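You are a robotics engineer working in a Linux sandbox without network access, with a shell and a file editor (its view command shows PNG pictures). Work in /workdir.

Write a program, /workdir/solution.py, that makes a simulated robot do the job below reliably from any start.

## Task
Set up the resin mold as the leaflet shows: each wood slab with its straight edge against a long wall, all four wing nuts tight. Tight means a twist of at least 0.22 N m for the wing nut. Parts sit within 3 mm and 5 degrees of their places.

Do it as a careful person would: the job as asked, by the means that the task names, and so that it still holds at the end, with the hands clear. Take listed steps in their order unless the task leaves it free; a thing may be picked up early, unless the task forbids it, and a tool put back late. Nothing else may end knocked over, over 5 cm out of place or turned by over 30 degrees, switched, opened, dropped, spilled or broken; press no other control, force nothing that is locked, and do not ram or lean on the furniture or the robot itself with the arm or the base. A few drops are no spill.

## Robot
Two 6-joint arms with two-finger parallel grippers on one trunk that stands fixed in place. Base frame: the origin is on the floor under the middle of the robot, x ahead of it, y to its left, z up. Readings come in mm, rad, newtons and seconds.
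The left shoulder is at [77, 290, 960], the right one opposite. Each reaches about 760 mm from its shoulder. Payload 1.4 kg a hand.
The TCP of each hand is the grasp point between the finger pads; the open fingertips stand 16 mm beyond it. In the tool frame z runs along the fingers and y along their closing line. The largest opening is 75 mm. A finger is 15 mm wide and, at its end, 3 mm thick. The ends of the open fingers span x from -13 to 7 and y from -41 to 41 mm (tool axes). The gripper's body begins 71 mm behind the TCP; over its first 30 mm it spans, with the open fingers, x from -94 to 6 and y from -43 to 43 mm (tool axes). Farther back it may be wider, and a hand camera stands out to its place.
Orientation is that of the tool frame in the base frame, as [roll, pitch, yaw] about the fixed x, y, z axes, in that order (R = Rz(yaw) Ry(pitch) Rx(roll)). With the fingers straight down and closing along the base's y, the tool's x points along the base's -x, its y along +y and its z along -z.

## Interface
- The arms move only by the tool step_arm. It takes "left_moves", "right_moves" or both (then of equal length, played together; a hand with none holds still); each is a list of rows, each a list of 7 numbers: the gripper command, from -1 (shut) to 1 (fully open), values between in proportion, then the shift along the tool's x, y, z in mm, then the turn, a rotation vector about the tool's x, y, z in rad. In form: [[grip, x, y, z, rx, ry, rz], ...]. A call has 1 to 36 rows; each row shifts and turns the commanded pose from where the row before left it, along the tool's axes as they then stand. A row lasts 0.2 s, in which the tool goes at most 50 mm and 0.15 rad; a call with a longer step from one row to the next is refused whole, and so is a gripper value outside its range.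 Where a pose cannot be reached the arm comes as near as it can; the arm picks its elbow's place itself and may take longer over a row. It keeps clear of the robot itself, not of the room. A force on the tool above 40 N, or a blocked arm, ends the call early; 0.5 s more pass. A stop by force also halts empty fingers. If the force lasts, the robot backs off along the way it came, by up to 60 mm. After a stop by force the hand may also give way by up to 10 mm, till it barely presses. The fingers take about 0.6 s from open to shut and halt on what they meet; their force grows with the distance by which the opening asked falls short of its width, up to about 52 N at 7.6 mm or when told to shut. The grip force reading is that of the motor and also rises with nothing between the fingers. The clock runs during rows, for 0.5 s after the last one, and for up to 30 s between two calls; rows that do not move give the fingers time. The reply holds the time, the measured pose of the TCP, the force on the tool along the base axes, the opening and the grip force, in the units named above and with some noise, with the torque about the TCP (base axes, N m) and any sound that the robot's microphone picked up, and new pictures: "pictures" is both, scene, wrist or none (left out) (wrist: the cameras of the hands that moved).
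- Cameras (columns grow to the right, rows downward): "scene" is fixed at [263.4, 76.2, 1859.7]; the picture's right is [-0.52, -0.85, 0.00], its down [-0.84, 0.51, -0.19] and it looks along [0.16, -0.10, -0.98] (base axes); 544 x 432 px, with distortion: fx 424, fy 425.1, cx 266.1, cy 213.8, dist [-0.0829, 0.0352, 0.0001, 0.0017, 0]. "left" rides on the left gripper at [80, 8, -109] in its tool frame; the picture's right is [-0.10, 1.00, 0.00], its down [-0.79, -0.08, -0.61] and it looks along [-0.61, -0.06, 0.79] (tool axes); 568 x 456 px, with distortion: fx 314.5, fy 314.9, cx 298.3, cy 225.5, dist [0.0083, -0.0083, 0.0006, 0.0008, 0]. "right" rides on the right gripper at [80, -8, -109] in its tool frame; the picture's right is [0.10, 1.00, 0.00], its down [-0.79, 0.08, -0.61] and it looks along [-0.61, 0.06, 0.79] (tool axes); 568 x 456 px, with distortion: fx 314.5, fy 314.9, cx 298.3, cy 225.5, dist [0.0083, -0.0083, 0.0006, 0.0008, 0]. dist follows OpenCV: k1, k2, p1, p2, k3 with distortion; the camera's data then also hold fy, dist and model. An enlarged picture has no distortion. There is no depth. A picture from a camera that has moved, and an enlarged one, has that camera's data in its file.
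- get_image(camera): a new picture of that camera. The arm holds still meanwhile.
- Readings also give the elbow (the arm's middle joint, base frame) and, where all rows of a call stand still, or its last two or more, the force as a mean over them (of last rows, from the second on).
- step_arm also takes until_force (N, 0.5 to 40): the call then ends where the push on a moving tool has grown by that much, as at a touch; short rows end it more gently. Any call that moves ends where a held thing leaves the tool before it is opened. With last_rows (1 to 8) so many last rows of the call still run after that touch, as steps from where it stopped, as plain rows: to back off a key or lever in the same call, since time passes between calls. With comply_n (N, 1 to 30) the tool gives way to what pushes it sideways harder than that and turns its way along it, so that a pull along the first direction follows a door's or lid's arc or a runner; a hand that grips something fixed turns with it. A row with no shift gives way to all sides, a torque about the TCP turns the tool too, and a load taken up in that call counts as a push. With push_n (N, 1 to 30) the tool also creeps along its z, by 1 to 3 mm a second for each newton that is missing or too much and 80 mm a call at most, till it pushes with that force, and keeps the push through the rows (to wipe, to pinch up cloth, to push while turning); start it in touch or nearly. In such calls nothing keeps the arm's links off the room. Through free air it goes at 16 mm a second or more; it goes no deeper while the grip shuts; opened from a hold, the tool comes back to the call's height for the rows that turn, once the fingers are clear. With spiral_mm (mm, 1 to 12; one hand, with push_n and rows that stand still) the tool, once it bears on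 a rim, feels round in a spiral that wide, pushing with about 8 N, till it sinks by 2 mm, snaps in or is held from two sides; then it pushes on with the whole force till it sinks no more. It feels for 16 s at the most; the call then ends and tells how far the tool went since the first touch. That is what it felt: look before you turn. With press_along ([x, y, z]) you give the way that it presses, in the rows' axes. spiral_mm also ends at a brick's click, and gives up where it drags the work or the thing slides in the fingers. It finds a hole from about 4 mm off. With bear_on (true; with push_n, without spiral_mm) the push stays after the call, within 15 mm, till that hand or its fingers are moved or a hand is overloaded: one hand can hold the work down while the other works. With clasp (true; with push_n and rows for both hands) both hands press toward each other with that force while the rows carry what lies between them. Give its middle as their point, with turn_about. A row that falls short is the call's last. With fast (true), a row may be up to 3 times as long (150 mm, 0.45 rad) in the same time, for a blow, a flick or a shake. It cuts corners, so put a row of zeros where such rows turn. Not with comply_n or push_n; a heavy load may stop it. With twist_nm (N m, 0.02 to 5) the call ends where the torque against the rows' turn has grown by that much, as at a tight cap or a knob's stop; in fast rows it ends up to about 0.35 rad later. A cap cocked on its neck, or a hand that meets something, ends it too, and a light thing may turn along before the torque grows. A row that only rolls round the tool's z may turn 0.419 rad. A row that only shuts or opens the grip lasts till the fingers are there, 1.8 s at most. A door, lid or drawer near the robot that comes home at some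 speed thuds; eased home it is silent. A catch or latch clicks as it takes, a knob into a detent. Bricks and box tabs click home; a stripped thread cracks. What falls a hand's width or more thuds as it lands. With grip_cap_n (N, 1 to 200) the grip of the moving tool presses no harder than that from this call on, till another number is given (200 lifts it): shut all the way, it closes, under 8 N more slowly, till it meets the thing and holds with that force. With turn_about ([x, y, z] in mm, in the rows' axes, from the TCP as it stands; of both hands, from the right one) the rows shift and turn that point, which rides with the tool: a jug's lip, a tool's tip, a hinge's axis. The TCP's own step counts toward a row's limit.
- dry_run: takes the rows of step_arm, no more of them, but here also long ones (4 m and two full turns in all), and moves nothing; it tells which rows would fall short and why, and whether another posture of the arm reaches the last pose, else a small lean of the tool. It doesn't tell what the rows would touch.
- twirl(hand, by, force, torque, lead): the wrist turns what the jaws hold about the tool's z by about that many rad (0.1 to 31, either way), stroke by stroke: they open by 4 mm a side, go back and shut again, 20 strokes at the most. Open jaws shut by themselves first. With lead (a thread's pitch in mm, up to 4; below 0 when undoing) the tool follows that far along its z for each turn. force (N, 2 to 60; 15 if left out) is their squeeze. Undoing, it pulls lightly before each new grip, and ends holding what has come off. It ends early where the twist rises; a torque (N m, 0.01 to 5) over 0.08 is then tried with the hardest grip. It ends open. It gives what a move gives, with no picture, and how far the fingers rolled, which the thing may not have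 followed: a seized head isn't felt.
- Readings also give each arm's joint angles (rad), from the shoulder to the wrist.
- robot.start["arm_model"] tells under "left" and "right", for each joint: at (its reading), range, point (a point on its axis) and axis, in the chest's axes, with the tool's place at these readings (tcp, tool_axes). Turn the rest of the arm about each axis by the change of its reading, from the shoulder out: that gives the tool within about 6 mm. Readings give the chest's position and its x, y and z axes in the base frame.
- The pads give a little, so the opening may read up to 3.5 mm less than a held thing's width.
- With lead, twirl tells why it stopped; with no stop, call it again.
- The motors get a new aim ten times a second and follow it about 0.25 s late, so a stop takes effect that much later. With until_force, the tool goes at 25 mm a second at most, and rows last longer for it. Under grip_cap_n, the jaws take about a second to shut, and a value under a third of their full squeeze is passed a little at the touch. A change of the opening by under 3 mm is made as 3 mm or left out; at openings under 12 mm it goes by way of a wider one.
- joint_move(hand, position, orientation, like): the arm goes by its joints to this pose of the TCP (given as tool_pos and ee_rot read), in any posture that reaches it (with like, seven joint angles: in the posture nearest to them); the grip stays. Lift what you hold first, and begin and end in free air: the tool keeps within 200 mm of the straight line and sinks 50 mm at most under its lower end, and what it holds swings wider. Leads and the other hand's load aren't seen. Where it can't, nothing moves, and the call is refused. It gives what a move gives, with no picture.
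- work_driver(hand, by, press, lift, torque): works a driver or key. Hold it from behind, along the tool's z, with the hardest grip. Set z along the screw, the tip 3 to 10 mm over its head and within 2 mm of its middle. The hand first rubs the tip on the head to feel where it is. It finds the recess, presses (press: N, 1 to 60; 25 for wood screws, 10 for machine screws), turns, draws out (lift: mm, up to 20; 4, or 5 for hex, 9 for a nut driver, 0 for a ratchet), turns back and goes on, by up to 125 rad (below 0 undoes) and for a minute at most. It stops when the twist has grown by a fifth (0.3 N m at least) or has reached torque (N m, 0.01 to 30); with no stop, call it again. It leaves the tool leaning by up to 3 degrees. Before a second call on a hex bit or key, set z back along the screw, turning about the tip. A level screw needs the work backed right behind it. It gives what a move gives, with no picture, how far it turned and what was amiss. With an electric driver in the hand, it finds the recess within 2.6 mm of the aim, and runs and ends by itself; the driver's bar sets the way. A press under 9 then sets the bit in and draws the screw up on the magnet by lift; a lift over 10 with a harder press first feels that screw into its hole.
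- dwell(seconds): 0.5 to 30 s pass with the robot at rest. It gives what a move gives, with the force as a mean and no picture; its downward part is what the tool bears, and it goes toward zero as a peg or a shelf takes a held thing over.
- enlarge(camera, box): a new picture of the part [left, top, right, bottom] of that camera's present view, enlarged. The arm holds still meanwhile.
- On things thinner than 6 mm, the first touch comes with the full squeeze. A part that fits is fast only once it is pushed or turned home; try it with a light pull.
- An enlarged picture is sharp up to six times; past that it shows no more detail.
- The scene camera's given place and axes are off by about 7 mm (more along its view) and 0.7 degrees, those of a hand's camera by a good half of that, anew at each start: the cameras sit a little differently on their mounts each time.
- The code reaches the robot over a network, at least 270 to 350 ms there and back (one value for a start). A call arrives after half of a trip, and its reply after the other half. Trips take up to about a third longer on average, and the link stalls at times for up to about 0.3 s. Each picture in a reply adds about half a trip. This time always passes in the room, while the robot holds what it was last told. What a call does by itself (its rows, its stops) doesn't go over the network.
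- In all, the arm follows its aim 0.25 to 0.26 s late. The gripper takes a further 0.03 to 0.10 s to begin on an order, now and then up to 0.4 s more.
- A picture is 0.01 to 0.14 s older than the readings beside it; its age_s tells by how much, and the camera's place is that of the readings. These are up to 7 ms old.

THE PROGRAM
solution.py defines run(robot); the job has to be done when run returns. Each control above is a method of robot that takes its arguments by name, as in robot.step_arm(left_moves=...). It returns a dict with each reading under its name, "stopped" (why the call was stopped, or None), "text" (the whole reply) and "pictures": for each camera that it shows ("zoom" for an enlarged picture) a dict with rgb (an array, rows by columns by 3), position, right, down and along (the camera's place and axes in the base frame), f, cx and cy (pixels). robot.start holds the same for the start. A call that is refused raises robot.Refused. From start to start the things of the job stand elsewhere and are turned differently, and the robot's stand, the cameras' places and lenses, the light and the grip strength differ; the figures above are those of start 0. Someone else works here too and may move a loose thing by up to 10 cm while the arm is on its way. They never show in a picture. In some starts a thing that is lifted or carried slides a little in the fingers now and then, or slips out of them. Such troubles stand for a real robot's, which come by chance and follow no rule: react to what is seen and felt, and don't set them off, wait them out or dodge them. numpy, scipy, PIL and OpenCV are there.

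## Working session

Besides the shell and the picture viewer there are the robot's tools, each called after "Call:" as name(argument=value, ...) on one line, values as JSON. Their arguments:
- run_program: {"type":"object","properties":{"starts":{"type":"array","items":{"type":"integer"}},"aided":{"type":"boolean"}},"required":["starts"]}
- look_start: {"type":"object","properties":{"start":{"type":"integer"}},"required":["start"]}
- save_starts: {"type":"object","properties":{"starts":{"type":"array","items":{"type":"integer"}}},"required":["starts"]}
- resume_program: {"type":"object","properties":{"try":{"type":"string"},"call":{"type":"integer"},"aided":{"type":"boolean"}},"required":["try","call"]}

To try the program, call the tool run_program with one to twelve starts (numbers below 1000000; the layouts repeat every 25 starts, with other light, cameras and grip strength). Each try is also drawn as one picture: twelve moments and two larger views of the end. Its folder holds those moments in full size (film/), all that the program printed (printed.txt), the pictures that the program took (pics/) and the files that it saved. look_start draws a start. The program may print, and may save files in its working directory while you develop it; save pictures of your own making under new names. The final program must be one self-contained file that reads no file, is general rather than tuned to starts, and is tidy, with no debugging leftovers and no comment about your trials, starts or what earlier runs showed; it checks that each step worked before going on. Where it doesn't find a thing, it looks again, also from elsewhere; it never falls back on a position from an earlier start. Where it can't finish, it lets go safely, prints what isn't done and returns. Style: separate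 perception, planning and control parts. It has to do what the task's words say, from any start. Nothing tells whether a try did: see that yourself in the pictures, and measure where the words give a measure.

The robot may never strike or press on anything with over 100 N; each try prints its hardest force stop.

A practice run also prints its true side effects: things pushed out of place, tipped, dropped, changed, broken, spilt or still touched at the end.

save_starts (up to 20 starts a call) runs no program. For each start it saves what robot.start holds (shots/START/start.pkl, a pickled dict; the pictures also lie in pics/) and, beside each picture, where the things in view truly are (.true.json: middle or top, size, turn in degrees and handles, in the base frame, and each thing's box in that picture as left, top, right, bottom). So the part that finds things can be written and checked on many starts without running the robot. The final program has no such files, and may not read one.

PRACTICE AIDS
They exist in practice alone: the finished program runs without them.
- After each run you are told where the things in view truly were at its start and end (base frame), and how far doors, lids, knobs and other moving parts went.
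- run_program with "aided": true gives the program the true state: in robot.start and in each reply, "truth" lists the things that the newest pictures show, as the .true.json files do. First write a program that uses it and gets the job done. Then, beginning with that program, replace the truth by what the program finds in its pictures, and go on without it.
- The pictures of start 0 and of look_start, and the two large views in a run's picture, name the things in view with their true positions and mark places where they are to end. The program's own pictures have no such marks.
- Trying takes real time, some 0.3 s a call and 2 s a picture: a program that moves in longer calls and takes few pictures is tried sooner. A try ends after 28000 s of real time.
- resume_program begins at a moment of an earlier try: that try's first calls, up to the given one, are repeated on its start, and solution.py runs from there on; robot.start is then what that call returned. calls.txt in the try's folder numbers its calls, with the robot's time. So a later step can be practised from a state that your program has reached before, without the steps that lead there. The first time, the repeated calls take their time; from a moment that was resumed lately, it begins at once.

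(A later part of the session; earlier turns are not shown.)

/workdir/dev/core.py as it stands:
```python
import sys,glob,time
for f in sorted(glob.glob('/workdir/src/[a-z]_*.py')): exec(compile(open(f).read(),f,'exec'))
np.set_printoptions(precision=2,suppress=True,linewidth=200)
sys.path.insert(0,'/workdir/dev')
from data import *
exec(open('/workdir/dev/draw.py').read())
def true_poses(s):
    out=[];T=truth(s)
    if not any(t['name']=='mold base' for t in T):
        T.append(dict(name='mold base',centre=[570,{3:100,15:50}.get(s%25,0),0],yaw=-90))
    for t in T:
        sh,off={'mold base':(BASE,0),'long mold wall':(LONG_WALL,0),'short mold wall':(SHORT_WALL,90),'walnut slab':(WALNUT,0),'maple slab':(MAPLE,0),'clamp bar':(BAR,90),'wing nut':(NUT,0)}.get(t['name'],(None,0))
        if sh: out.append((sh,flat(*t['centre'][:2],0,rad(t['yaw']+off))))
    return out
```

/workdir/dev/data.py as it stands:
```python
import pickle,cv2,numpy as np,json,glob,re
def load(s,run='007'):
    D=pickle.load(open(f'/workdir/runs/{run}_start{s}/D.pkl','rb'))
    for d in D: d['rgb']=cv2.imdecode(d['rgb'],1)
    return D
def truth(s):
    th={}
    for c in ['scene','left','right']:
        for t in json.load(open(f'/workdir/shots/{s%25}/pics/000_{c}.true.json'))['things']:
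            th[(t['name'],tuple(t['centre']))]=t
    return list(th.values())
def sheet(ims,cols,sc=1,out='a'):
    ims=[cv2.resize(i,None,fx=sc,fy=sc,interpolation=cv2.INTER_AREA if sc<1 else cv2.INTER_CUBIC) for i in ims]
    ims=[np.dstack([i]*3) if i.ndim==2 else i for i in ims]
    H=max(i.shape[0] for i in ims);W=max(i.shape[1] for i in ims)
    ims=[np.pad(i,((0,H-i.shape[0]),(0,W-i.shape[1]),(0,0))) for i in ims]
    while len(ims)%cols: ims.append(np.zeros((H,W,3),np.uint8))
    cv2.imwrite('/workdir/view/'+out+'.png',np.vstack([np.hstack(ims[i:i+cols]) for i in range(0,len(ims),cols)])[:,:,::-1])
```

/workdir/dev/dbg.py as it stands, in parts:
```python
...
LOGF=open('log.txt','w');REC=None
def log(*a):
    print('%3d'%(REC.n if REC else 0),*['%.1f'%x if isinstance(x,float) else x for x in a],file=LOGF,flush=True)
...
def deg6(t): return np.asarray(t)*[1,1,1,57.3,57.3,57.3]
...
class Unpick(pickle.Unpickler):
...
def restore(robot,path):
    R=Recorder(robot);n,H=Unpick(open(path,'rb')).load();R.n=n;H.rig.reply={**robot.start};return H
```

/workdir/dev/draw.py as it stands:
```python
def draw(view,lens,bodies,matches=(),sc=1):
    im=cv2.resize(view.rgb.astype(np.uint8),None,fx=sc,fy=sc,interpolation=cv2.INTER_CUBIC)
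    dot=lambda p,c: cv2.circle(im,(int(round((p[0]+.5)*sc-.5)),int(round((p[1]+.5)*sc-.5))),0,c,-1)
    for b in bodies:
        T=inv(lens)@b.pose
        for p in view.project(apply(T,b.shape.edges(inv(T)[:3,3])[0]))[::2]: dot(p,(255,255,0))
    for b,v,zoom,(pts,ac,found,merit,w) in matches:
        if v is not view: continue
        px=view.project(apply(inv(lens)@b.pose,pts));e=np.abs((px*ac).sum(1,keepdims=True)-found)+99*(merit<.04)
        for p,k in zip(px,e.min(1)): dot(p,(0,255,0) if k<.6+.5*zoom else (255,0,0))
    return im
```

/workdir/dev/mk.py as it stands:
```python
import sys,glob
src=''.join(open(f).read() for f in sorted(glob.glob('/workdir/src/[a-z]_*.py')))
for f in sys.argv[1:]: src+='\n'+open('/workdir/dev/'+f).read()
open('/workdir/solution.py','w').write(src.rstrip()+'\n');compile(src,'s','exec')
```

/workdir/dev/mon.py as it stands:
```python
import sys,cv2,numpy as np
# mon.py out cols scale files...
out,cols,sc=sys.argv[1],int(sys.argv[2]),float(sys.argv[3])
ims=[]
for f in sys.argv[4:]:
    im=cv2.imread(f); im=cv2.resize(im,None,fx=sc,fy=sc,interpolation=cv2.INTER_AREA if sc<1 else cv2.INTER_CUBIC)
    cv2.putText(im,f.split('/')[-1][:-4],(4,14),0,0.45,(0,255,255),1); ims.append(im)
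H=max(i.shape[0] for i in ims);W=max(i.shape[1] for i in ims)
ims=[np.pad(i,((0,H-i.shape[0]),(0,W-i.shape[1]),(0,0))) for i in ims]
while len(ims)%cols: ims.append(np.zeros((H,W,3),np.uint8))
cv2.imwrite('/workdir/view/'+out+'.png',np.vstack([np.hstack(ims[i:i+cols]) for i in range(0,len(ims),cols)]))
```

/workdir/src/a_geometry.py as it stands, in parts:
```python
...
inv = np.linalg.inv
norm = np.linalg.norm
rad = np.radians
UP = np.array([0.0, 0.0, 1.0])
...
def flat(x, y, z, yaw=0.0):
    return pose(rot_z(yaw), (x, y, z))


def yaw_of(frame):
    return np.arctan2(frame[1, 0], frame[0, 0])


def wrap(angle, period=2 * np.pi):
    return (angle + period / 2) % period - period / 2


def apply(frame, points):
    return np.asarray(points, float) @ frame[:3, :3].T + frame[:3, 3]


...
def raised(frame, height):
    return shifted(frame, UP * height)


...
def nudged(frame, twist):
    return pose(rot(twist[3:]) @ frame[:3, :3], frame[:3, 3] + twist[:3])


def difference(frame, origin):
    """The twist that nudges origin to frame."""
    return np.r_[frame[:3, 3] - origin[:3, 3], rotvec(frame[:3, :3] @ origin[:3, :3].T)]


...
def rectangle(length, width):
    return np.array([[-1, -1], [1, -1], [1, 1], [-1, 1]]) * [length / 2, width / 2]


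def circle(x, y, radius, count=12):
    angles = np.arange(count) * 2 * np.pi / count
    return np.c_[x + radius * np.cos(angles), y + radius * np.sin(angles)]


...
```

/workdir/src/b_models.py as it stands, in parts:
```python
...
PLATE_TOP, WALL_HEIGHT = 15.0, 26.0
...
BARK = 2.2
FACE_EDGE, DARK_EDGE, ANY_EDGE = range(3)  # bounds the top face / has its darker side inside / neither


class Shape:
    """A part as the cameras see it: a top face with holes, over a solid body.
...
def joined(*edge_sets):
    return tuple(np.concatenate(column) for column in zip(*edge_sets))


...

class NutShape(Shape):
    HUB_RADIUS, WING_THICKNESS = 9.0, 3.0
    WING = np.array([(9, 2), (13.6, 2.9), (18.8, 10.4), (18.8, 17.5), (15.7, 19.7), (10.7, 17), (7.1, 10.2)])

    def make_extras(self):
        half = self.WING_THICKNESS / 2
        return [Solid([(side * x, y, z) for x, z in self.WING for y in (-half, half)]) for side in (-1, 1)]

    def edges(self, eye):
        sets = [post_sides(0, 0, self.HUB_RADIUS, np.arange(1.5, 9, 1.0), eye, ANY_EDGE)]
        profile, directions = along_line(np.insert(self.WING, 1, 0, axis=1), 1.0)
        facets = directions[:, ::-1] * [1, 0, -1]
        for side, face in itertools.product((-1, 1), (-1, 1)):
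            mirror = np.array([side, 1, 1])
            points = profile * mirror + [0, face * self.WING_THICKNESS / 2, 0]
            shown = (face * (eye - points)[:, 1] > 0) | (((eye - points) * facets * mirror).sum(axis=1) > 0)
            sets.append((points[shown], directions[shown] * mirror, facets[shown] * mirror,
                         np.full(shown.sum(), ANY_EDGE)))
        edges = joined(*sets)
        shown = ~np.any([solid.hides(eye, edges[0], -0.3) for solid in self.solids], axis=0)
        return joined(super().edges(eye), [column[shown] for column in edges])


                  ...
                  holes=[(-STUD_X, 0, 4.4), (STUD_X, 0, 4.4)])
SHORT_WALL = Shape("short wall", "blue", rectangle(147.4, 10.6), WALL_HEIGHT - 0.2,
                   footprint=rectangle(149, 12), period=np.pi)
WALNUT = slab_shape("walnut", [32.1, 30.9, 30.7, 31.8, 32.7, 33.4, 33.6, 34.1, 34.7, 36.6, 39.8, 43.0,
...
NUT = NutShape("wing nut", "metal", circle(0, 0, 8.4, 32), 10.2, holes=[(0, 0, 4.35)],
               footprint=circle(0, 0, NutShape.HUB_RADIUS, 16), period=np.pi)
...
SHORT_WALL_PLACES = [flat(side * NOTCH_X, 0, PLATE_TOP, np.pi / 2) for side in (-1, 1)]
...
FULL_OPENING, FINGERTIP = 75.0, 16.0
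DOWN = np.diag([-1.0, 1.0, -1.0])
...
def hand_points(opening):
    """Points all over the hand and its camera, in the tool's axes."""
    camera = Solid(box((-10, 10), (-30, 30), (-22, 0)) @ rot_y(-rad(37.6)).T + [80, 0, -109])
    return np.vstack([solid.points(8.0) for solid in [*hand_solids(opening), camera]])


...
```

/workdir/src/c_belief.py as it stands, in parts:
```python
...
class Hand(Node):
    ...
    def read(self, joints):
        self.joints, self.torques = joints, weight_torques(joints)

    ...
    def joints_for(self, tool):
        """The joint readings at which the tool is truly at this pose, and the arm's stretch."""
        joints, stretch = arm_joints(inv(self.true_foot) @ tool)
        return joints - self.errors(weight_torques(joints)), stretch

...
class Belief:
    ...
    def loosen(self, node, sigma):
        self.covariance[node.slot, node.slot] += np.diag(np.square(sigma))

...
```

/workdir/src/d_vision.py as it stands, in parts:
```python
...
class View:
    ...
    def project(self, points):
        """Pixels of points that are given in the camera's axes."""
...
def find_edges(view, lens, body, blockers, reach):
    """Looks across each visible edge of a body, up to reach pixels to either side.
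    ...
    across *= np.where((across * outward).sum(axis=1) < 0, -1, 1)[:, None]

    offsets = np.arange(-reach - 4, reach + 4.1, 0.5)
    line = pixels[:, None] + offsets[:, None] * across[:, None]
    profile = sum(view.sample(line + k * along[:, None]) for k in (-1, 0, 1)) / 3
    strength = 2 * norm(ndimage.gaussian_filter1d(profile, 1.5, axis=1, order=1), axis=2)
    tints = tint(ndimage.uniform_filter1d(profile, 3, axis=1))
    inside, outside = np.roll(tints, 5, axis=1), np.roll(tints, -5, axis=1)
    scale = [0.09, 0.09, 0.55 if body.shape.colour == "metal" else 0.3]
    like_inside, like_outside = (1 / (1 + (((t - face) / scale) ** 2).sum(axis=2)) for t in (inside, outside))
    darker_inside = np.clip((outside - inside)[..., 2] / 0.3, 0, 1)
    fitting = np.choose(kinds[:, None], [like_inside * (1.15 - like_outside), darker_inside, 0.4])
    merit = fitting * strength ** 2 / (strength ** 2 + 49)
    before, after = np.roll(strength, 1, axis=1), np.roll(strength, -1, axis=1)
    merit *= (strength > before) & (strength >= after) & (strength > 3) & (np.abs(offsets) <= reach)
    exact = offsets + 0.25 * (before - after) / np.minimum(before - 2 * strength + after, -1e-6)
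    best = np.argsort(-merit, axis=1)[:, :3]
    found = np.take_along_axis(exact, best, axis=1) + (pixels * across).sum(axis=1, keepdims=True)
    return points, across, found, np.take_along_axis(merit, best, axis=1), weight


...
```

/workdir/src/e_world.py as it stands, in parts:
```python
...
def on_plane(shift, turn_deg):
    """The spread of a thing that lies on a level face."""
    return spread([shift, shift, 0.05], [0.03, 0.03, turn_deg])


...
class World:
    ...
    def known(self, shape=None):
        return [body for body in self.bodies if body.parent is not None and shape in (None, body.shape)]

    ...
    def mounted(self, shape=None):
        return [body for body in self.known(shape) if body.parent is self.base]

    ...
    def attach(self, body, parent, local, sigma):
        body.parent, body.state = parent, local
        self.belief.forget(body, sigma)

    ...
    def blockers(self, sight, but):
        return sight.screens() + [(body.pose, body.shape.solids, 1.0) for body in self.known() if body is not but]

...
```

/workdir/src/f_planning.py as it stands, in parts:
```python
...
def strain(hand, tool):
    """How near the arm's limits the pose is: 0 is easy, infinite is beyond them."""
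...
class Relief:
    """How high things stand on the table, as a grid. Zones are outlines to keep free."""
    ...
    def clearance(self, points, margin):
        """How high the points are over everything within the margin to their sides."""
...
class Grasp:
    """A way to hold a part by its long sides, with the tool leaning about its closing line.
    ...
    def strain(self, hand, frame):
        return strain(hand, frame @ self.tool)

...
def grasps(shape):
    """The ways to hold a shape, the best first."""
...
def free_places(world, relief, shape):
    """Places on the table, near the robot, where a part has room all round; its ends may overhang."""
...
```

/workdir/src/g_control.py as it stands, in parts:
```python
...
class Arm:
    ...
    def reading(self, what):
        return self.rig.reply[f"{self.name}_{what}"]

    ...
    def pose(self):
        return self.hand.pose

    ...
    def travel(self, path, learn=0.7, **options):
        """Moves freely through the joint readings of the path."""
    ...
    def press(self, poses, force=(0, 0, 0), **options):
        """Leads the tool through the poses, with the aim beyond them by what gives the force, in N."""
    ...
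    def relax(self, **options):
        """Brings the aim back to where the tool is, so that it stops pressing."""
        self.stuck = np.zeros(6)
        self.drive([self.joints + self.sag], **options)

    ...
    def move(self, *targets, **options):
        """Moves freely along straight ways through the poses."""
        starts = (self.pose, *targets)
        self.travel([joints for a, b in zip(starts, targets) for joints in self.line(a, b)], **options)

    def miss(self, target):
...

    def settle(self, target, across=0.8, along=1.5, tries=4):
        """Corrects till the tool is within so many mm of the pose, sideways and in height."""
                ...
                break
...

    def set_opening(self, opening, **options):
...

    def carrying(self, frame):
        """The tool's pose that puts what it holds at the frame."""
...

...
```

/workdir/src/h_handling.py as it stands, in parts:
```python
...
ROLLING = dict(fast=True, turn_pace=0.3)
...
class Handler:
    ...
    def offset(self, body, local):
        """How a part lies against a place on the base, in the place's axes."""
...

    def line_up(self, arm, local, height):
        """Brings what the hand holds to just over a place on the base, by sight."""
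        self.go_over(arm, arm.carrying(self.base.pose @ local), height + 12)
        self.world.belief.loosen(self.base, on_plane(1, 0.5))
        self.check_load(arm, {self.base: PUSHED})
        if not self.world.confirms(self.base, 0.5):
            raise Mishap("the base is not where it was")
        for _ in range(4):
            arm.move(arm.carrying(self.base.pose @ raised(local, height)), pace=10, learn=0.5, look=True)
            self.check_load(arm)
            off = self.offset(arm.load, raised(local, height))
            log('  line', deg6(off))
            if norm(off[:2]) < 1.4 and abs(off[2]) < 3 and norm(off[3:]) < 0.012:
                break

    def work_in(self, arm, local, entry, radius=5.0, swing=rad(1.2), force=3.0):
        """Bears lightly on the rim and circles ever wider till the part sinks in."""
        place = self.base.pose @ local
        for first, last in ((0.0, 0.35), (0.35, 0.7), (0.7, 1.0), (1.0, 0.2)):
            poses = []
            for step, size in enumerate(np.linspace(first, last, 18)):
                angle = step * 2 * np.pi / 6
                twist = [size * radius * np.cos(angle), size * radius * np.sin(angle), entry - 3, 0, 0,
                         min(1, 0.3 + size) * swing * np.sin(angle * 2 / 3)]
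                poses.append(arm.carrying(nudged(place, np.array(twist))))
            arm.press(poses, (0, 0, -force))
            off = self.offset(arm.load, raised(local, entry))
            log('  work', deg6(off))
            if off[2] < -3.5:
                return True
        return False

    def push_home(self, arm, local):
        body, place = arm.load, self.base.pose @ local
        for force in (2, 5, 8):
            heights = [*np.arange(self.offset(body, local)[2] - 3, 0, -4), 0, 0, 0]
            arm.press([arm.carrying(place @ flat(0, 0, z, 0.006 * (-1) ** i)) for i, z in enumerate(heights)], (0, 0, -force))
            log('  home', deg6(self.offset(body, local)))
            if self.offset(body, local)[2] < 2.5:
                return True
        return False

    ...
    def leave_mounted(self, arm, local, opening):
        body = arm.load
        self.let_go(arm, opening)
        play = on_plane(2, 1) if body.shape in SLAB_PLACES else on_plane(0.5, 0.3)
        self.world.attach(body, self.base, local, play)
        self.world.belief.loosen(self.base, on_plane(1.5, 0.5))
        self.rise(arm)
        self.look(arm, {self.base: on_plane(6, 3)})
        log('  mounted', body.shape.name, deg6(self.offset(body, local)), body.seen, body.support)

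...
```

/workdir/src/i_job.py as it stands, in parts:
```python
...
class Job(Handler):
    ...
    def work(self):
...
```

```bash
cd /workdir && cat > dev/cp.py <<'EOF'
# offline: load a checkpoint
exec(open('/workdir/dev/core.py').read())
import os;os.chdir('/tmp')
exec(open('/workdir/dev/dbg.py').read())
os.chdir('/workdir')
def load(run,cp): return Unpick(open('/workdir/runs/%s/cp_%s.pkl'%(run,cp),'rb')).load()[1]
EOF
cat > /tmp/a.py <<'EOF'
exec(open('/workdir/dev/cp.py').read())
H=load('015_start2','05');W=H.world
r=Relief(W);P=free_places(W,r,SHORT_WALL);print(len(P))
arm=H.arms[1];g=grasps(SHORT_WALL)[0]
print([round(strain(arm.hand,p@g.tool),1) for p in P][::20])
print([round(r.clearance(apply(p@g.tool,hand_points(27)),4),1) for p in P][::20])
for g in grasps(SHORT_WALL)[:4]: print(g.tool, sum(strain(arm.hand,p@g.tool)<1 for p in P))
EOF
python /tmp/a.py
```

```text
858
[0, 0, inf, inf, 0, inf, inf, inf, inf, inf, 0, inf, inf, inf, inf, inf, inf, inf, inf, inf, inf, inf, 0, inf, inf, inf, inf, inf, inf, inf, inf, inf, inf, inf, inf, inf, inf, inf, inf, inf, inf, inf, inf]
[np.float64(7.0), np.float64(7.0), np.float64(7.0), np.float64(7.0), np.float64(7.0), np.float64(7.0), np.float64(7.0), np.float64(7.0), np.float64(7.0), np.float64(7.0), np.float64(7.0), np.float64(7.0), np.float64(7.0), np.float64(7.0), np.float64(7.0), np.float64(7.0), np.float64(7.0), np.float64(7.0), np.float64(7.0), np.float64(7.0), np.float64(7.0), np.float64(7.0), np.float64(7.0), np.float64(7.0), np.float64(7.0), np.float64(7.0), np.float64(7.0), np.float64(7.0), np.float64(7.0), np.float64(7.0), np.float64(7.0), np.float64(7.0), np.float64(7.0), np.float64(7.0), np.float64(7.0), np.float64(7.0), np.float64(7.0), np.float64(7.0), np.float64(7.0), np.float64(7.0), np.float64(7.0), np.float64(7.0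), np.float64(7.0)]
[[-1.  0.  0.  0.]
 [ 0.  1.  0.  0.]
 [ 0.  0. -1. 23.]
 [ 0.  0.  0.  1.]] 95
[[ 1. -0.  0.  0.]
 [-0. -1.  0.  0.]
 [ 0.  0. -1. 23.]
 [ 0.  0.  0.  1.]] 95
[[ -1.   0.   0. -10.]
 [  0.   1.   0.   0.]
 [  0.   0.  -1.  23.]
 [  0.   0.   0.   1.]] 94
[[  1.  -0.   0. -10.]
 [ -0.  -1.   0.   0.]
 [  0.   0.  -1.  23.]
 [  0.   0.   0.   1.]] 95
```

```bash
cd /workdir && cat >> dev/cp.py <<'EOF'
def calls(run):
    f=open('/workdir/runs/%s/calls.pkl'%run,'rb');out=[]
    while True:
        try: out.append(pickle.load(f))
        except EOFError: return out
def decode(d): return {**d,'pictures':{c:{**p,'rgb':cv2.imdecode(p['rgb'],1)} for c,p in d.get('pictures',{}).items()}}
class Tape:
    Refused=KeyError
    def __init__(s,run,n,first=0): s.c=calls(run);s.i=n-first;s.start=decode(s.c[s.i][2])
    def __getattr__(s,name):
        def f(**k):
            s.i+=1;n,kk,d=s.c[s.i];assert n==name,(n,name);return decode(d)
        return f
def replay(run,cp,first=0):
    global LOGF
    os.chdir('/tmp');p='/workdir/runs/%s/cp_%s.pkl'%(run,cp);n=Unpick(open(p,'rb')).load()[0]
    return restore(Tape(run,n,first),p)
EOF
cat > /tmp/a.py <<'EOF'
exec(open('/workdir/dev/cp.py').read())
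H=replay('015_start2','05');W=H.world
try: H.work()
except ValueError: pass
arm=H.arms[1];print(arm.load.state,arm.opening)
r=Relief(W);P=free_places(W,r,SHORT_WALL);print(len(P))
print(sum(strain(arm.hand,arm.carrying(p))<1 for p in P))
EOF
time python /tmp/a.py; grep -c . /tmp/log.txt
```

```text
[[-1.   0.  -0.2  6.4]
 [ 0.   1.  -0.  -0.4]
 [ 0.2 -0.  -1.  14.5]
 [ 0.   0.   0.   1. ]] 11.1
867
112
45
real	0m7.755s
user	0m11.712s
sys	0m0.290s
```

```bash
cd /workdir && python dev/mon.py out 2 0.55 runs/015_start2/ov/117.jpg runs/015_start2/ov/119.jpg runs/015_start2/ov/128.jpg runs/015_start2/ov/147.jpg
```

```text
(no output)
```

View /workdir/view/out.png

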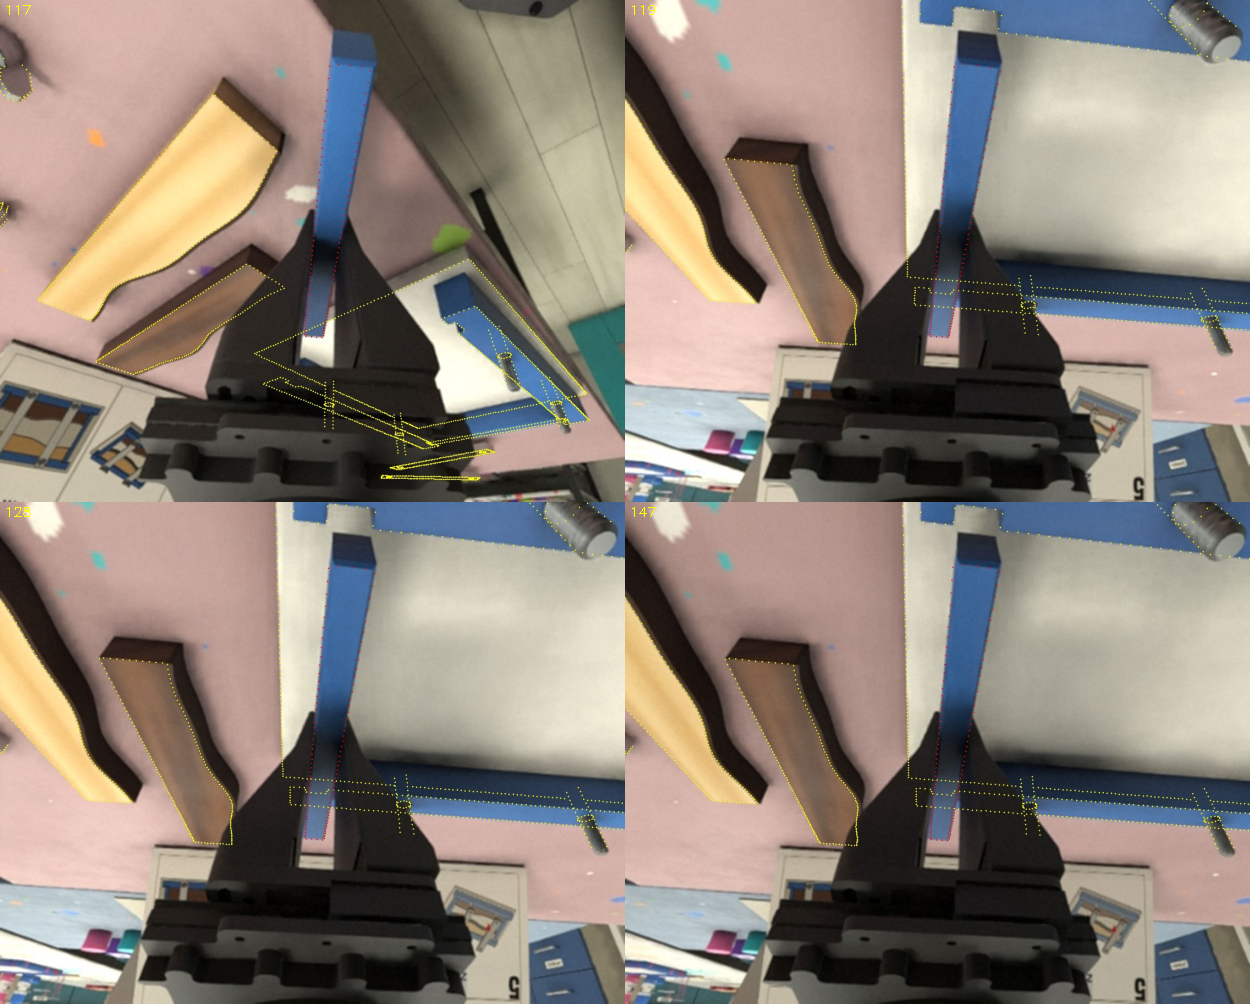

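```bash
cd /workdir && cat > /tmp/a.py <<'EOF'
exec(open('/workdir/dev/cp.py').read())
H=replay('015_start2','05');W=H.world
def log_look(H,arm,sight):
    if arm.load: print(REC.n,arm.load.state[:3,3],np.degrees(np.arcsin(arm.load.state[2,0])),arm.load.seen,arm.load.support,H.offset(arm.load,SHORT_WALL_PLACES[1])[:3])
try: H.work()
except ValueError: pass
EOF
time python /tmp/a.py; tail -n 22 /tmp/log.txt
```

```text
117 [ 1.7 -0.3 22.8] 10.381074578483709 120.85831894296038 0.8020624862282133 [ -69.1 -118.    15.9]
118 [ 6.2 -0.4 15.2] 13.91738739428886 123.9089904505123 0.9475181664957051 [-7.2 -2.  48. ]
119 [ 6.4 -0.4 14.9] 14.052243077979277 123.45237934533574 0.9327923214401069 [ 0.1  0.5 28.9]
126 [ 6.4 -0.4 14.8] 13.972902308096009 123.67353789389566 0.9062353736440522 [-1.8  0.6 44. ]
127 [ 6.5 -0.4 14.7] 14.040665707345548 123.60025246525193 0.9407061385836246 [ 0.7  2.9 32.1]
128 [ 6.5 -0.4 14.6] 14.080557737032661 123.595341865671 0.9337715228218056 [ 0.8  0.7 30.1]
135 [ 6.5 -0.4 14.6] 13.879959216737445 123.48516790155031 0.9334445386442065 [-0.7 -1.2 40.5]
136 [ 6.5 -0.4 14.6] 13.846914692717462 123.52163764498768 0.9404244436342553 [ 2.2  1.1 33.1]
137 [ 6.5 -0.4 14.5] 13.852701019780763 123.97769739399077 0.9336714872149928 [-2.6 -1.2 29.4]
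138 [ 6.5 -0.4 14.5] 13.852859888635438 123.54183963705708 0.9334343410011747 [ 3.2  2.5 31.3]
139 [ 6.5 -0.4 14.5] 13.814206449430916 123.5961572489675 0.9334189152767021 [ 1.3  1.6 28.2]
146 [ 6.4 -0.4 14.5] 13.702429585171448 123.74490266611237 0.9305465293562412 [ 0.3 -0.4 46.3]
147 [ 6.4 -0.4 14.5] 13.719058917378605 123.72585335480068 0.9400672806206455 [ 0.7  0.  29.6]
122   work [ 4.5 -0.6 -0.7  0.6 -1.  -0.1]
123   work [ 5.1  0.1 -0.4  0.  -1.2 -0.3]
127   line [ 0.7  2.9  2.1  0.4 -0.3  0.2]
128   line [ 0.8  0.7  0.1  0.1 -0.1 -0. ]
129   work [ 2.   0.7  1.3  0.2 -0.5 -0.3]
130   work [ 3.6  1.4  0.8  0.6 -0.8 -0.4]
131   work [ 5.4  1.4  0.6  0.8 -0.9 -0.3]
132   work [ 5.   1.5  0.3  0.5 -1.1 -0.5]
136   line [ 2.2  1.1  3.1  0.3 -0.6 -0.2]
137   line [-2.6 -1.2 -0.6 -0.2  0.4 -0. ]
138   line [ 3.2  2.5  1.3  0.3 -0.4  0.2]
139   line [ 1.3  1.6 -1.8  0.3 -0.3 -0.2]
140   work [ 1.9  0.4  1.3  0.4 -0.6 -0.3]
141   work [ 2.6  0.2  0.5  0.4 -0.8 -0.3]
142   work [ 3.9 -0.6  1.   0.6 -0.6 -0.6]
143   work [ 3.9 -0.5  0.5  0.2 -1.3 -0.2]
147   line [ 0.7  0.  -0.4  0.2 -0.3  0. ]
148   work [ 2.8 -1.   1.7 -0.1 -0.6 -0.4]
149   work [ 4.5 -0.2  0.9  0.4 -0.9 -0.7]
150   work [ 5.1 -0.3  1.1  0.6 -0.7 -0.6]
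151   work [ 5.  -0.4  1.   0.1 -1.  -0.5]
153 MISHAP the short wall did not go in
real	0m5.722s
user	0m8.681s
sys	0m0.259s
```

```bash
cd /workdir && cat > /tmp/a.py <<'EOF'
exec(open('/workdir/dev/cp.py').read())
H=replay('015_start2','05');W=H.world
ims=[]
def log_look(H,arm,sight):
    if arm.load and REC.n in(117,119,147):
        v=sight.views[0];k=5
        im=cv2.resize(v.rgb.astype(np.uint8),None,fx=k,fy=k,interpolation=cv2.INTER_CUBIC)
        for b in [arm.load]+W.mounted():
            T=inv(arm.camera.pose)@b.pose
            for P,c in ((b.shape.rim,(255,0,0)),(b.shape.sole,(0,255,0))):
                P=apply(T,P);P=P[P[:,2]>20]
                for p in v.project(P): cv2.circle(im,(int(round(p[0]*k+2)),int(round(p[1]*k+2))),2,c if b is arm.load else (255,255,0),-1)
        ims.append(np.vstack([im[:110*k,265*k:365*k],im[230*k:330*k,250*k:350*k]]))
try: H.work()
except ValueError: pass
cv2.imwrite('/workdir/view/out.png',np.hstack(ims)[:,:,::-1])
EOF
python /tmp/a.py
```

```text
(no output)
```

View /workdir/view/out.png

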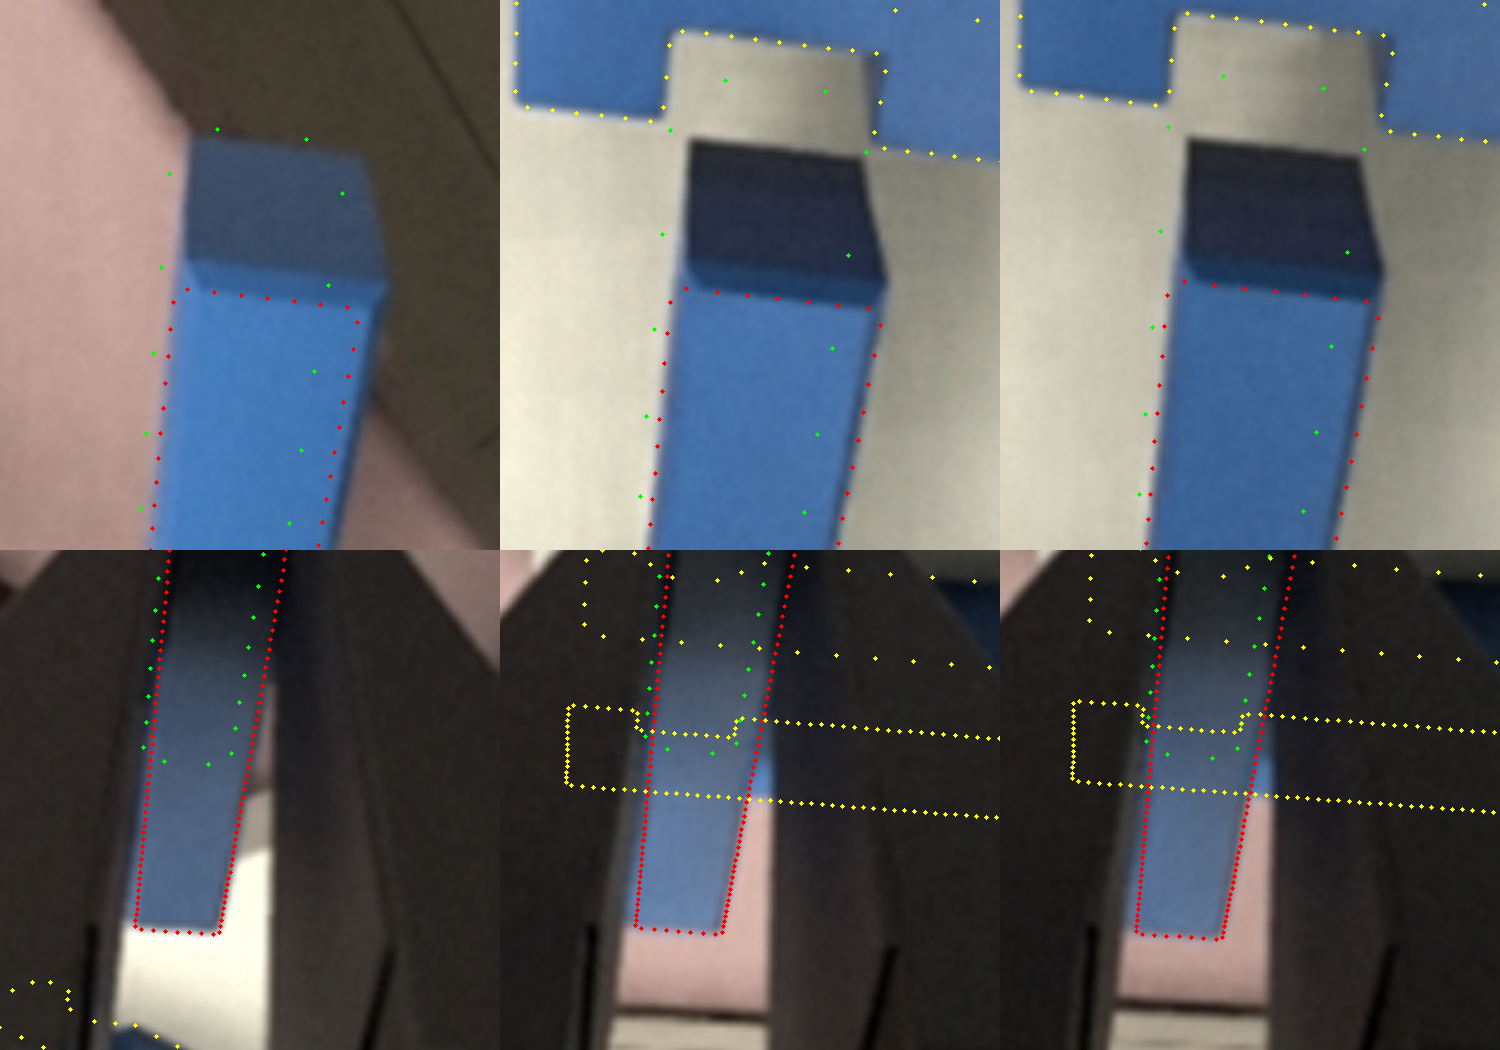

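```bash
cd /workdir && python - <<'EOF'
import re
def sub(f,a,b):
    s=open(f).read();assert s.count(a)==1,(f,a,s.count(a));open(f,'w').write(s.replace(a,b))
sub('src/b_models.py','''FACE_EDGE, DARK_EDGE, ANY_EDGE = range(3)  # bounds the top face / has its darker side inside / neither
''','''# An edge bounds the top face, bounds the part's hue, has its darker side inside, or none of these.
FACE_EDGE, HUE_EDGE, DARK_EDGE, ANY_EDGE = range(4)
''')
sub('src/b_models.py','''class NutShape(Shape):''','''class BevelledShape(Shape):
    """A block whose top edges are bevelled."""
    BEVEL = 1.0

    def edges(self, eye):
        shoulder = self.rim + self.BEVEL * (self.outward - UP)
        side_shows = ((eye - shoulder) * self.outward).sum(axis=1) > 0
        bevel_shows = ((eye - shoulder) * (self.outward + UP)).sum(axis=1) > 0
        outer = np.where(side_shows[:, None], shoulder * [1, 1, 0], np.where(bevel_shows[:, None], shoulder, self.rim))
        return joined((outer, np.cross(UP, self.outward), self.outward, np.full(len(outer), HUE_EDGE)),
                      [column[side_shows] for column in super().edges(eye)])


class NutShape(Shape):''')
sub('src/b_models.py','''SHORT_WALL = Shape("short wall", "blue", rectangle(147.4, 10.6), WALL_HEIGHT - 0.2,
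                   footprint=rectangle(149, 12), period=np.pi)''','''SHORT_WALL = BevelledShape("short wall", "blue", rectangle(147, 10), WALL_HEIGHT, footprint=rectangle(149, 12),
                           period=np.pi)''')
sub('src/d_vision.py','''    scale = [0.09, 0.09, 0.55 if body.shape.colour == "metal" else 0.3]
''','''    scale = np.where(kinds[:, None, None] == HUE_EDGE, [0.25, 0.25, 1.2],
                     [0.09, 0.09, 0.55 if body.shape.colour == "metal" else 0.3])
''')
sub('src/d_vision.py','''    fitting = np.choose(kinds[:, None], [like_inside * (1.15 - like_outside), darker_inside, 0.4])
''','''    bounding = like_inside * (1.15 - like_outside)
    fitting = np.choose(kinds[:, None], [bounding, bounding, darker_inside, 0.4])
''')
EOF
cat > /tmp/a.py <<'EOF'
exec(open('/workdir/dev/cp.py').read())
import sys
H=replay(sys.argv[1],sys.argv[2]);W=H.world
ims=[]
def log_look(H,arm,sight):
    for b in W.known(SHORT_WALL):
        if b.seen: print(REC.n,b is arm.load,b.state[:3,3],'%.1f %.0f %.2f'%(np.degrees(np.arcsin(b.state[2,0])),b.seen,b.support),H.offset(b,SHORT_WALL_PLACES[1])[:3])
try: H.work()
except (ValueError,AssertionError,IndexError): pass
EOF
python /tmp/a.py 015_start2 05 | grep True;python /tmp/a.py 015_start6 04 | head -50
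```

```text
117 True [ 0.7  0.3 24.8] 9.4 181 0.77 [ -68.5 -116.6   14. ]
118 True [ 0.5  0.3 25. ] 9.3 180 0.76 [ 0.2 -1.4 39.2]
119 True [ 0.7  0.2 25. ] 9.4 170 0.75 [ 8.   1.1 20.4]
95 False [383.4 259.9   0. ] -0.0 261 0.70 [-54.6 327.8 -14.9]
95 False [ 385.6 -164.6    0. ] -0.0 59 0.74 [-57.1 -96.7 -15.1]
99 True [-0.6 -0.2 23. ] 0.9 201 0.90 [-53.8 328.7  13.9]
99 False [ 385.6 -164.6    0. ] -0.0 52 0.71 [-57.1 -96.8 -15.1]
100 True [-1.5 -0.2 23.1] 0.4 199 1.00 [ -0.2 231.9  39.8]
101 True [-1.5 -0.2 23.1] 0.4 186 1.00 [  0.5 233.2  27.2]
102 True [-1.5 -0.2 23.1] 0.4 185 1.00 [  0.3 233.5  27.7]
103 True [-1.5 -0.2 23.2] 0.5 199 1.00 [  3.8 232.1  29.6]
104 True [-1.5 -0.2 23.2] 0.4 188 1.00 [  2.1 232.1  26.9]
109 False [-116.9    0.    15. ] -0.0 169 0.95 [  0.  232.9  -0. ]
111 False [ 385.3 -165.     0. ] -0.0 262 0.93 [-58.  -96.9 -15.1]
115 True [-10.    0.2  22.5] 0.5 172 1.00 [-57.2 -97.3  15.3]
116 True [-10.1   0.1  22.4] 0.7 172 0.85 [ 0.6 -0.6 40.2]
117 True [-10.    0.1  22.4] 0.6 159 0.84 [ 0.9 -0.1 26.9]
```

```bash
cd /workdir && cat >> dev/cp.py <<'EOF'
def marks(W,sight,v,k=4,bodies=None):
    im=cv2.resize(v.rgb.astype(np.uint8),None,fx=k,fy=k,interpolation=cv2.INTER_CUBIC);lens=sight.camera.pose
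    zoom=v.focal[0]/sight.views[0].focal[0]
    for b in bodies or W.known():
        e=find_edges(v,lens,b,W.blockers(sight,b),np.ceil(2.5*zoom))
        if e is None: continue
        P,ac,fo,me,w=e;px=v.project(apply(inv(lens)@b.pose,P));er=(px*ac).sum(1,keepdims=True)-fo
        ok=((abs(er)<.6+.5*zoom)&(me>.04)).any(1)
        for p,o in zip(px,ok): cv2.circle(im,(int(round(p[0]*k+(k-1)/2)),int(round(p[1]*k+(k-1)/2))),2,(0,255,0) if o else (255,0,0),-1)
    return im
EOF
cat > /tmp/a.py <<'EOF'
exec(open('/workdir/dev/cp.py').read())
ims=[]
def log_look(H,arm,sight):
    if arm.load and REC.n in(116,117,118): ims.append(marks(H.world,sight,sight.views[0],3)[:330*3,240*3:370*3])
for r in ('015_start2','015_start6'):
    H=replay(r,'05')
    try: H.work()
    except (ValueError,AssertionError,IndexError): pass
cv2.imwrite('/workdir/view/out.png',np.hstack(ims)[:,:,::-1])
EOF
python /tmp/a.py
```

```text
(no output)
```

View /workdir/view/out.png

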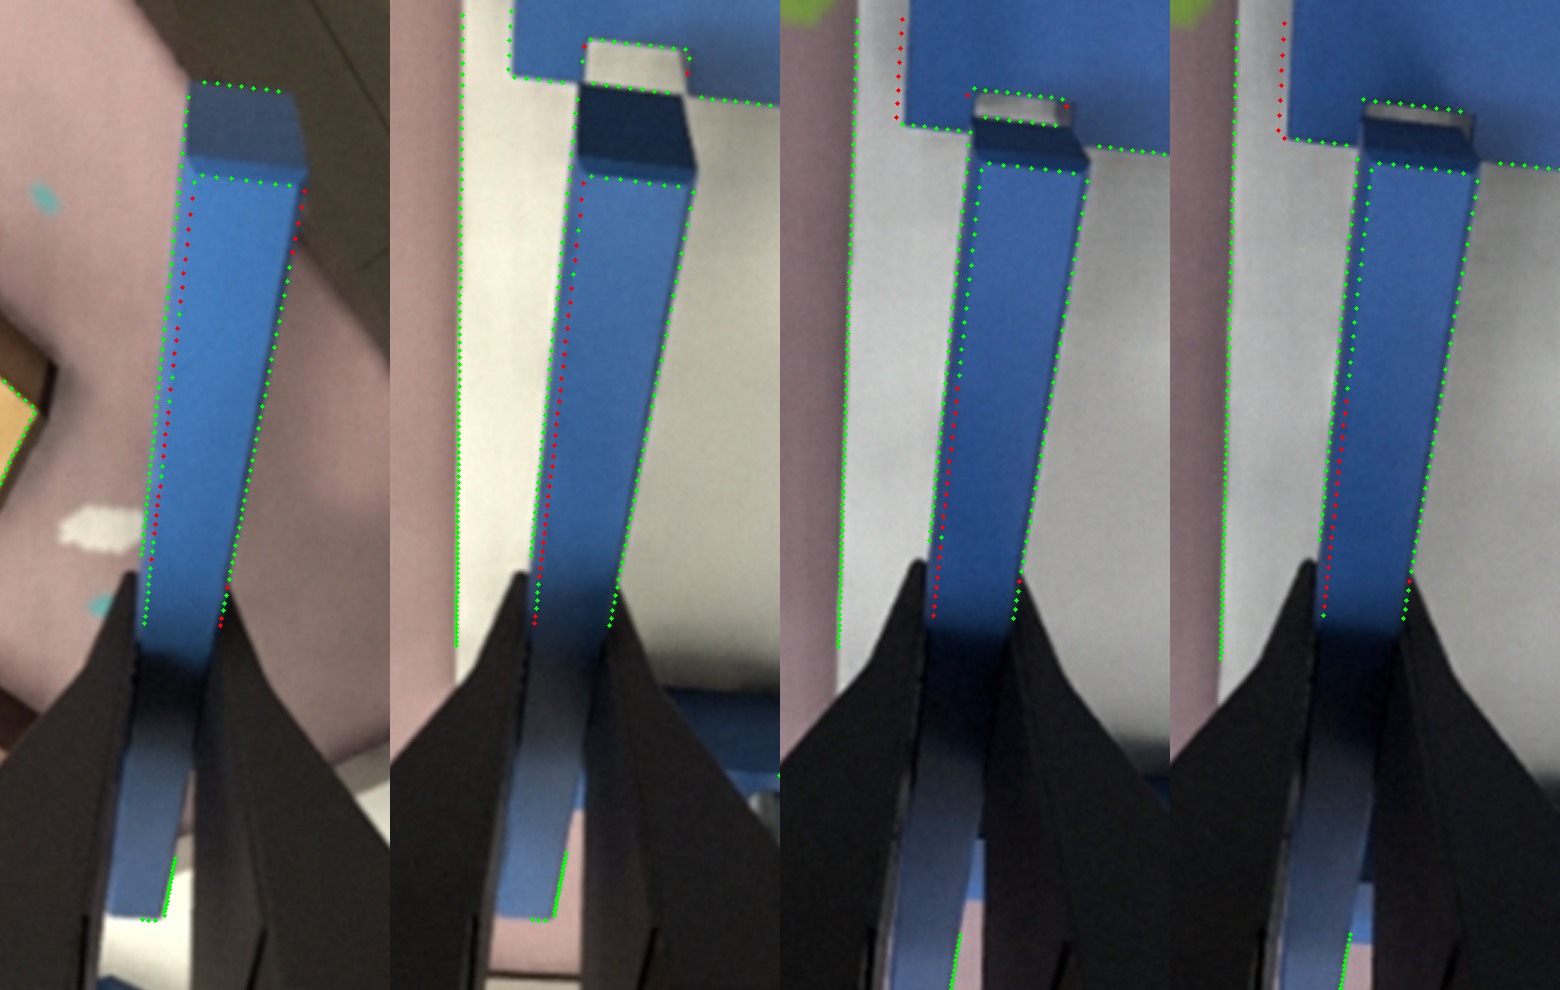

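```bash
cd /workdir && cat > dev/ed.py <<'EOF'
def sub(f,a,b,n=1):
    f='/workdir/src/'+[x for x in __import__('os').listdir('/workdir/src') if x.startswith(f)][0]
    s=open(f).read();assert s.count(a)==n,(f,a,s.count(a));open(f,'w').write(s.replace(a,b))
def between(f,a,b,new):
    f='/workdir/src/'+[x for x in __import__('os').listdir('/workdir/src') if x.startswith(f)][0]
    s=open(f).read();assert s.count(a)==1,(f,a,s.count(a));i=s.index(a);j=s.index(b,i+1) if b else len(s);open(f,'w').write(s[:i]+new+s[j:])
EOF
python - <<'EOF'
exec(open('/workdir/dev/ed.py').read())
between('b_','        shoulder = self.rim + self.BEVEL','\n\nclass NutShape','''        shoulder = self.rim + self.BEVEL * (self.outward - UP)
        rays = (eye - shoulder) / norm(eye - shoulder, axis=1, keepdims=True)
        side, bevel = ((rays * way).sum(axis=1, keepdims=True) for way in (self.outward, self.outward + UP))
        outer = np.where(side > 0, shoulder * [1, 1, 0], np.where(bevel > 0, shoulder, self.rim))
        return joined((outer, np.cross(UP, self.outward), self.outward, np.full(len(outer), HUE_EDGE)),
                      [column[side[:, 0] > 0.15] for column in super().edges(eye)])
''')
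between('h_','    def work_in(','    def push_home','''    def work_in(self, arm, local, entry, force=2.5):
        """Bears lightly on the rim and circles ever wider till the part sinks in; the aim makes up for any drift."""
        place, bias = self.base.pose @ raised(local, entry), np.zeros(6)
        angles = np.linspace(0, 4 * np.pi, 13)
        circling = np.c_[np.cos(angles), np.sin(angles), np.zeros((13, 3)), rad(0.3) * np.sin(1.5 * angles)]
        circling *= np.minimum(1, 3 * np.sin(angles / 4))[:, None]
        for radius in (1.5, 2, 2.5, 3, 3.5, 4, 5):
            twists = bias + radius * circling - [0, 0, 3, 0, 0, 0]
            arm.press([arm.carrying(nudged(place, twist)) for twist in twists], (0, 0, -force))
            off = difference(arm.load.pose, place)
            log('  work', deg6(self.offset(arm.load, raised(local, entry))))
            if off[2] < -4.5:
                return True
            bias -= off * [1, 1, 0, 0, 0, 0.5]
        return False

''')
sub('h_','''        for _ in range(4):
            self.line_up(arm, local, entry + 4)''','''        for _ in range(2):
            self.line_up(arm, local, entry + 4)''')
sub('h_','''        self.world.attach(body, self.base, local, play)
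''','''        for other in self.world.mounted():
            self.world.belief.loosen(other, on_plane(0.25, 0.1))
        self.world.attach(body, self.base, local, play)
''')
EOF
cat > dev/x6.py <<'EOF'
def run(robot):
    J=restore(robot,'/workdir/runs/015_start6/cp_seat.pkl');arm,place,yaw,height=J.nut_state
    grip = pose(DOWN, (0, 0, Grasp.TIP_HEIGHTS[NUT] + FINGERTIP))
    tool=lambda turn,z: J.base.pose @ place @ flat(0, 0, z, yaw - turn) @ grip
    for stroke in range(6):
        step=rad(30) if stroke<2 else rad(10)
        a=0
        while a<np.pi-.01:
            a+=step
            arm.press([tool(a,height)],(0,0,-1.5),turn_pace=.1)
            got=a-wrap(yaw_of(arm.pose)-yaw_of(tool(a,0)))
            log('s',stroke,np.degrees(a),np.degrees(a-got),np.array(arm.reading('ft_torque'))*100,arm.opening,arm.reading('finger_force'),deg6(arm.miss(tool(got,height)))[:5])
            if a-got>rad(2.2): step=rad(3)
            if a-got>rad(8): 
                arm.relax();arm.set_opening(54);arm.move(raised(arm.pose,40),look=True);return
        height=max(0,height-.625)
        arm.set_opening(54)
        arm.travel([arm.hand.joints_for(tool(turn, height))[0] for turn in np.linspace(np.pi, 0, 13)[1:]], **ROLLING)
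        arm.settle(tool(0, height), 2.0, 1.5, 2)
        arm.set_opening(0)
EOF
python dev/mk.py dbg.py x6.py; grep "checkpoint seat" runs/015_start6/log.txt
```

```text
319 checkpoint seat
```

Call:
resume_program(try="015_start6", call=319)

```text
start 6: the program ran to its end; ended at 804 s after 21 calls; force stops 0; side effects: none; picture: runs/016_start6/film.png
truly, at the start (base frame, mm): long mold wall middle [527.0, 261.0, 753.0], turned -1.0 degrees; short mold wall middle [391.0, 107.0, 753.0], turned -174.0 degrees; walnut slab middle [522.0, -150.0, 749.0], turned -10.0 degrees; clamp bar middle [592.0, 370.0, 749.0], turned -89.0 degrees; long mold wall middle [550.0, 303.0, 753.0], turned -1.0 degrees; short mold wall middle [374.0, -79.0, 753.0], turned -1.0 degrees; maple slab middle [530.0, -250.0, 749.0], turned 0.0 degrees; clamp bar middle [558.0, 471.0, 749.0], turned -73.0 degrees; wing nut middle [466.0, -378.0, 750.0], turned -70.0 degrees; wing nut middle [407.0, -344.0, 750.0], turned 148.0 degrees; wing nut middle [590.0, -316.0, 750.0], turned 22.0 degrees; wing nut middle [636.0, -413.0, 750.0], turned -176.0 degrees; mold base middle [570.0, 50.0, 772.0], turned -90.0 degrees
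truly, at the end (base frame, mm): long mold wall middle [360.0, 290.0, 768.0], turned -90.0 degrees; short mold wall middle [441.0, 406.0, 768.0], turned -90.0 degrees; walnut slab middle [395.0, 289.0, 764.0], turned -90.0 degrees; clamp bar middle [441.0, 230.0, 782.0], turned -90.0 degrees; long mold wall middle [523.0, 289.0, 768.0], turned 90.0 degrees; short mold wall middle [442.0, 173.0, 768.0], turned 90.0 degrees; maple slab middle [489.0, 290.0, 764.0], turned 90.0 degrees; clamp bar middle [442.0, 351.0, 782.0], turned -90.0 degrees; wing nut middle [466.0, -378.0, 750.0], turned -70.0 degrees; wing nut middle [361.0, 351.0, 801.0], turned -129.0 degrees; wing nut middle [590.0, -316.0, 750.0], turned 22.0 degrees; wing nut middle [636.0, -413.0, 750.0], turned -176.0 degrees; mold base middle [441.0, 291.0, 772.0], turned -90.0 degrees
```

```bash
cd /workdir; cat runs/016_start6/log.txt | cut -c1-150; cat runs/016_start6/printed.txt | tail -5; ls runs/016_start6
```

```text
320 s 0 30.0 0.2 [  1. -12.   5.] 16.3 57.6 [ 0.4  0.5  0.9  0.6 -0.8]
321 s 0 60.0 0.2 [ 1. 12.  3.] 15.8 57.9 [ 0.1  0.7  1.   0.3 -0.5]
322 s 0 90.0 0.3 [ 4. -6.  7.] 15.6 57.5 [ 0.2  0.7  0.8  0.  -0.5]
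323 s 0 120.0 0.2 [34.  8.  6.] 15.6 57.8 [ 0.1  0.7  0.5  0.2 -0. ]
324 s 0 150.0 0.3 [  8. -11.   6.] 15.6 58.1 [-0.4  1.2  0.8  0.  -0.2]
325 s 0 180.0 -0.4 [22. 38.  0.] 15.6 58.3 [0.1 0.4 0.9 0.2 0.2]
329 s 1 30.0 1.2 [ 9. -1. 19.] 15.8 57.8 [ 0.7  1.9  0.9  0.4 -0.3]
330 s 1 60.0 4.2 [-12.  -2.  62.] 16.2 58.0 [ 0.9  1.2  0.9  0.8 -0.5]
331 s 1 63.0 5.2 [ -9. -27.  80.] 16.2 58.0 [ 0.6  1.1  0.8  0.9 -0.4]
332 s 1 66.0 5.8 [ -5. -25.  87.] 16.2 57.5 [ 0.6  1.1  0.7  1.  -0.3]
333 s 1 69.0 6.3 [ -5. -27.  95.] 16.2 57.9 [ 0.7  1.1  0.7  1.  -0.3]
334 s 1 72.0 6.6 [-14. -19.  97.] 16.2 58.4 [ 0.7  1.1  0.8  1.1 -0.3]
335 s 1 75.0 7.3 [-45. -10. 104.] 16.2 57.7 [ 0.6  1.2  0.8  1.1 -0.3]
336 s 1 78.0 7.8 [-30. -14. 109.] 16.2 57.8 [ 0.6  1.   0.8  1.  -0.2]
337 s 1 81.0 8.3 [-55. -25. 125.] 16.2 57.7 [ 0.7  1.1  0.8  1.1 -0.2]
calls.pkl
calls.txt
film
film.png
log.txt
pics
printed.txt
solution.py
```

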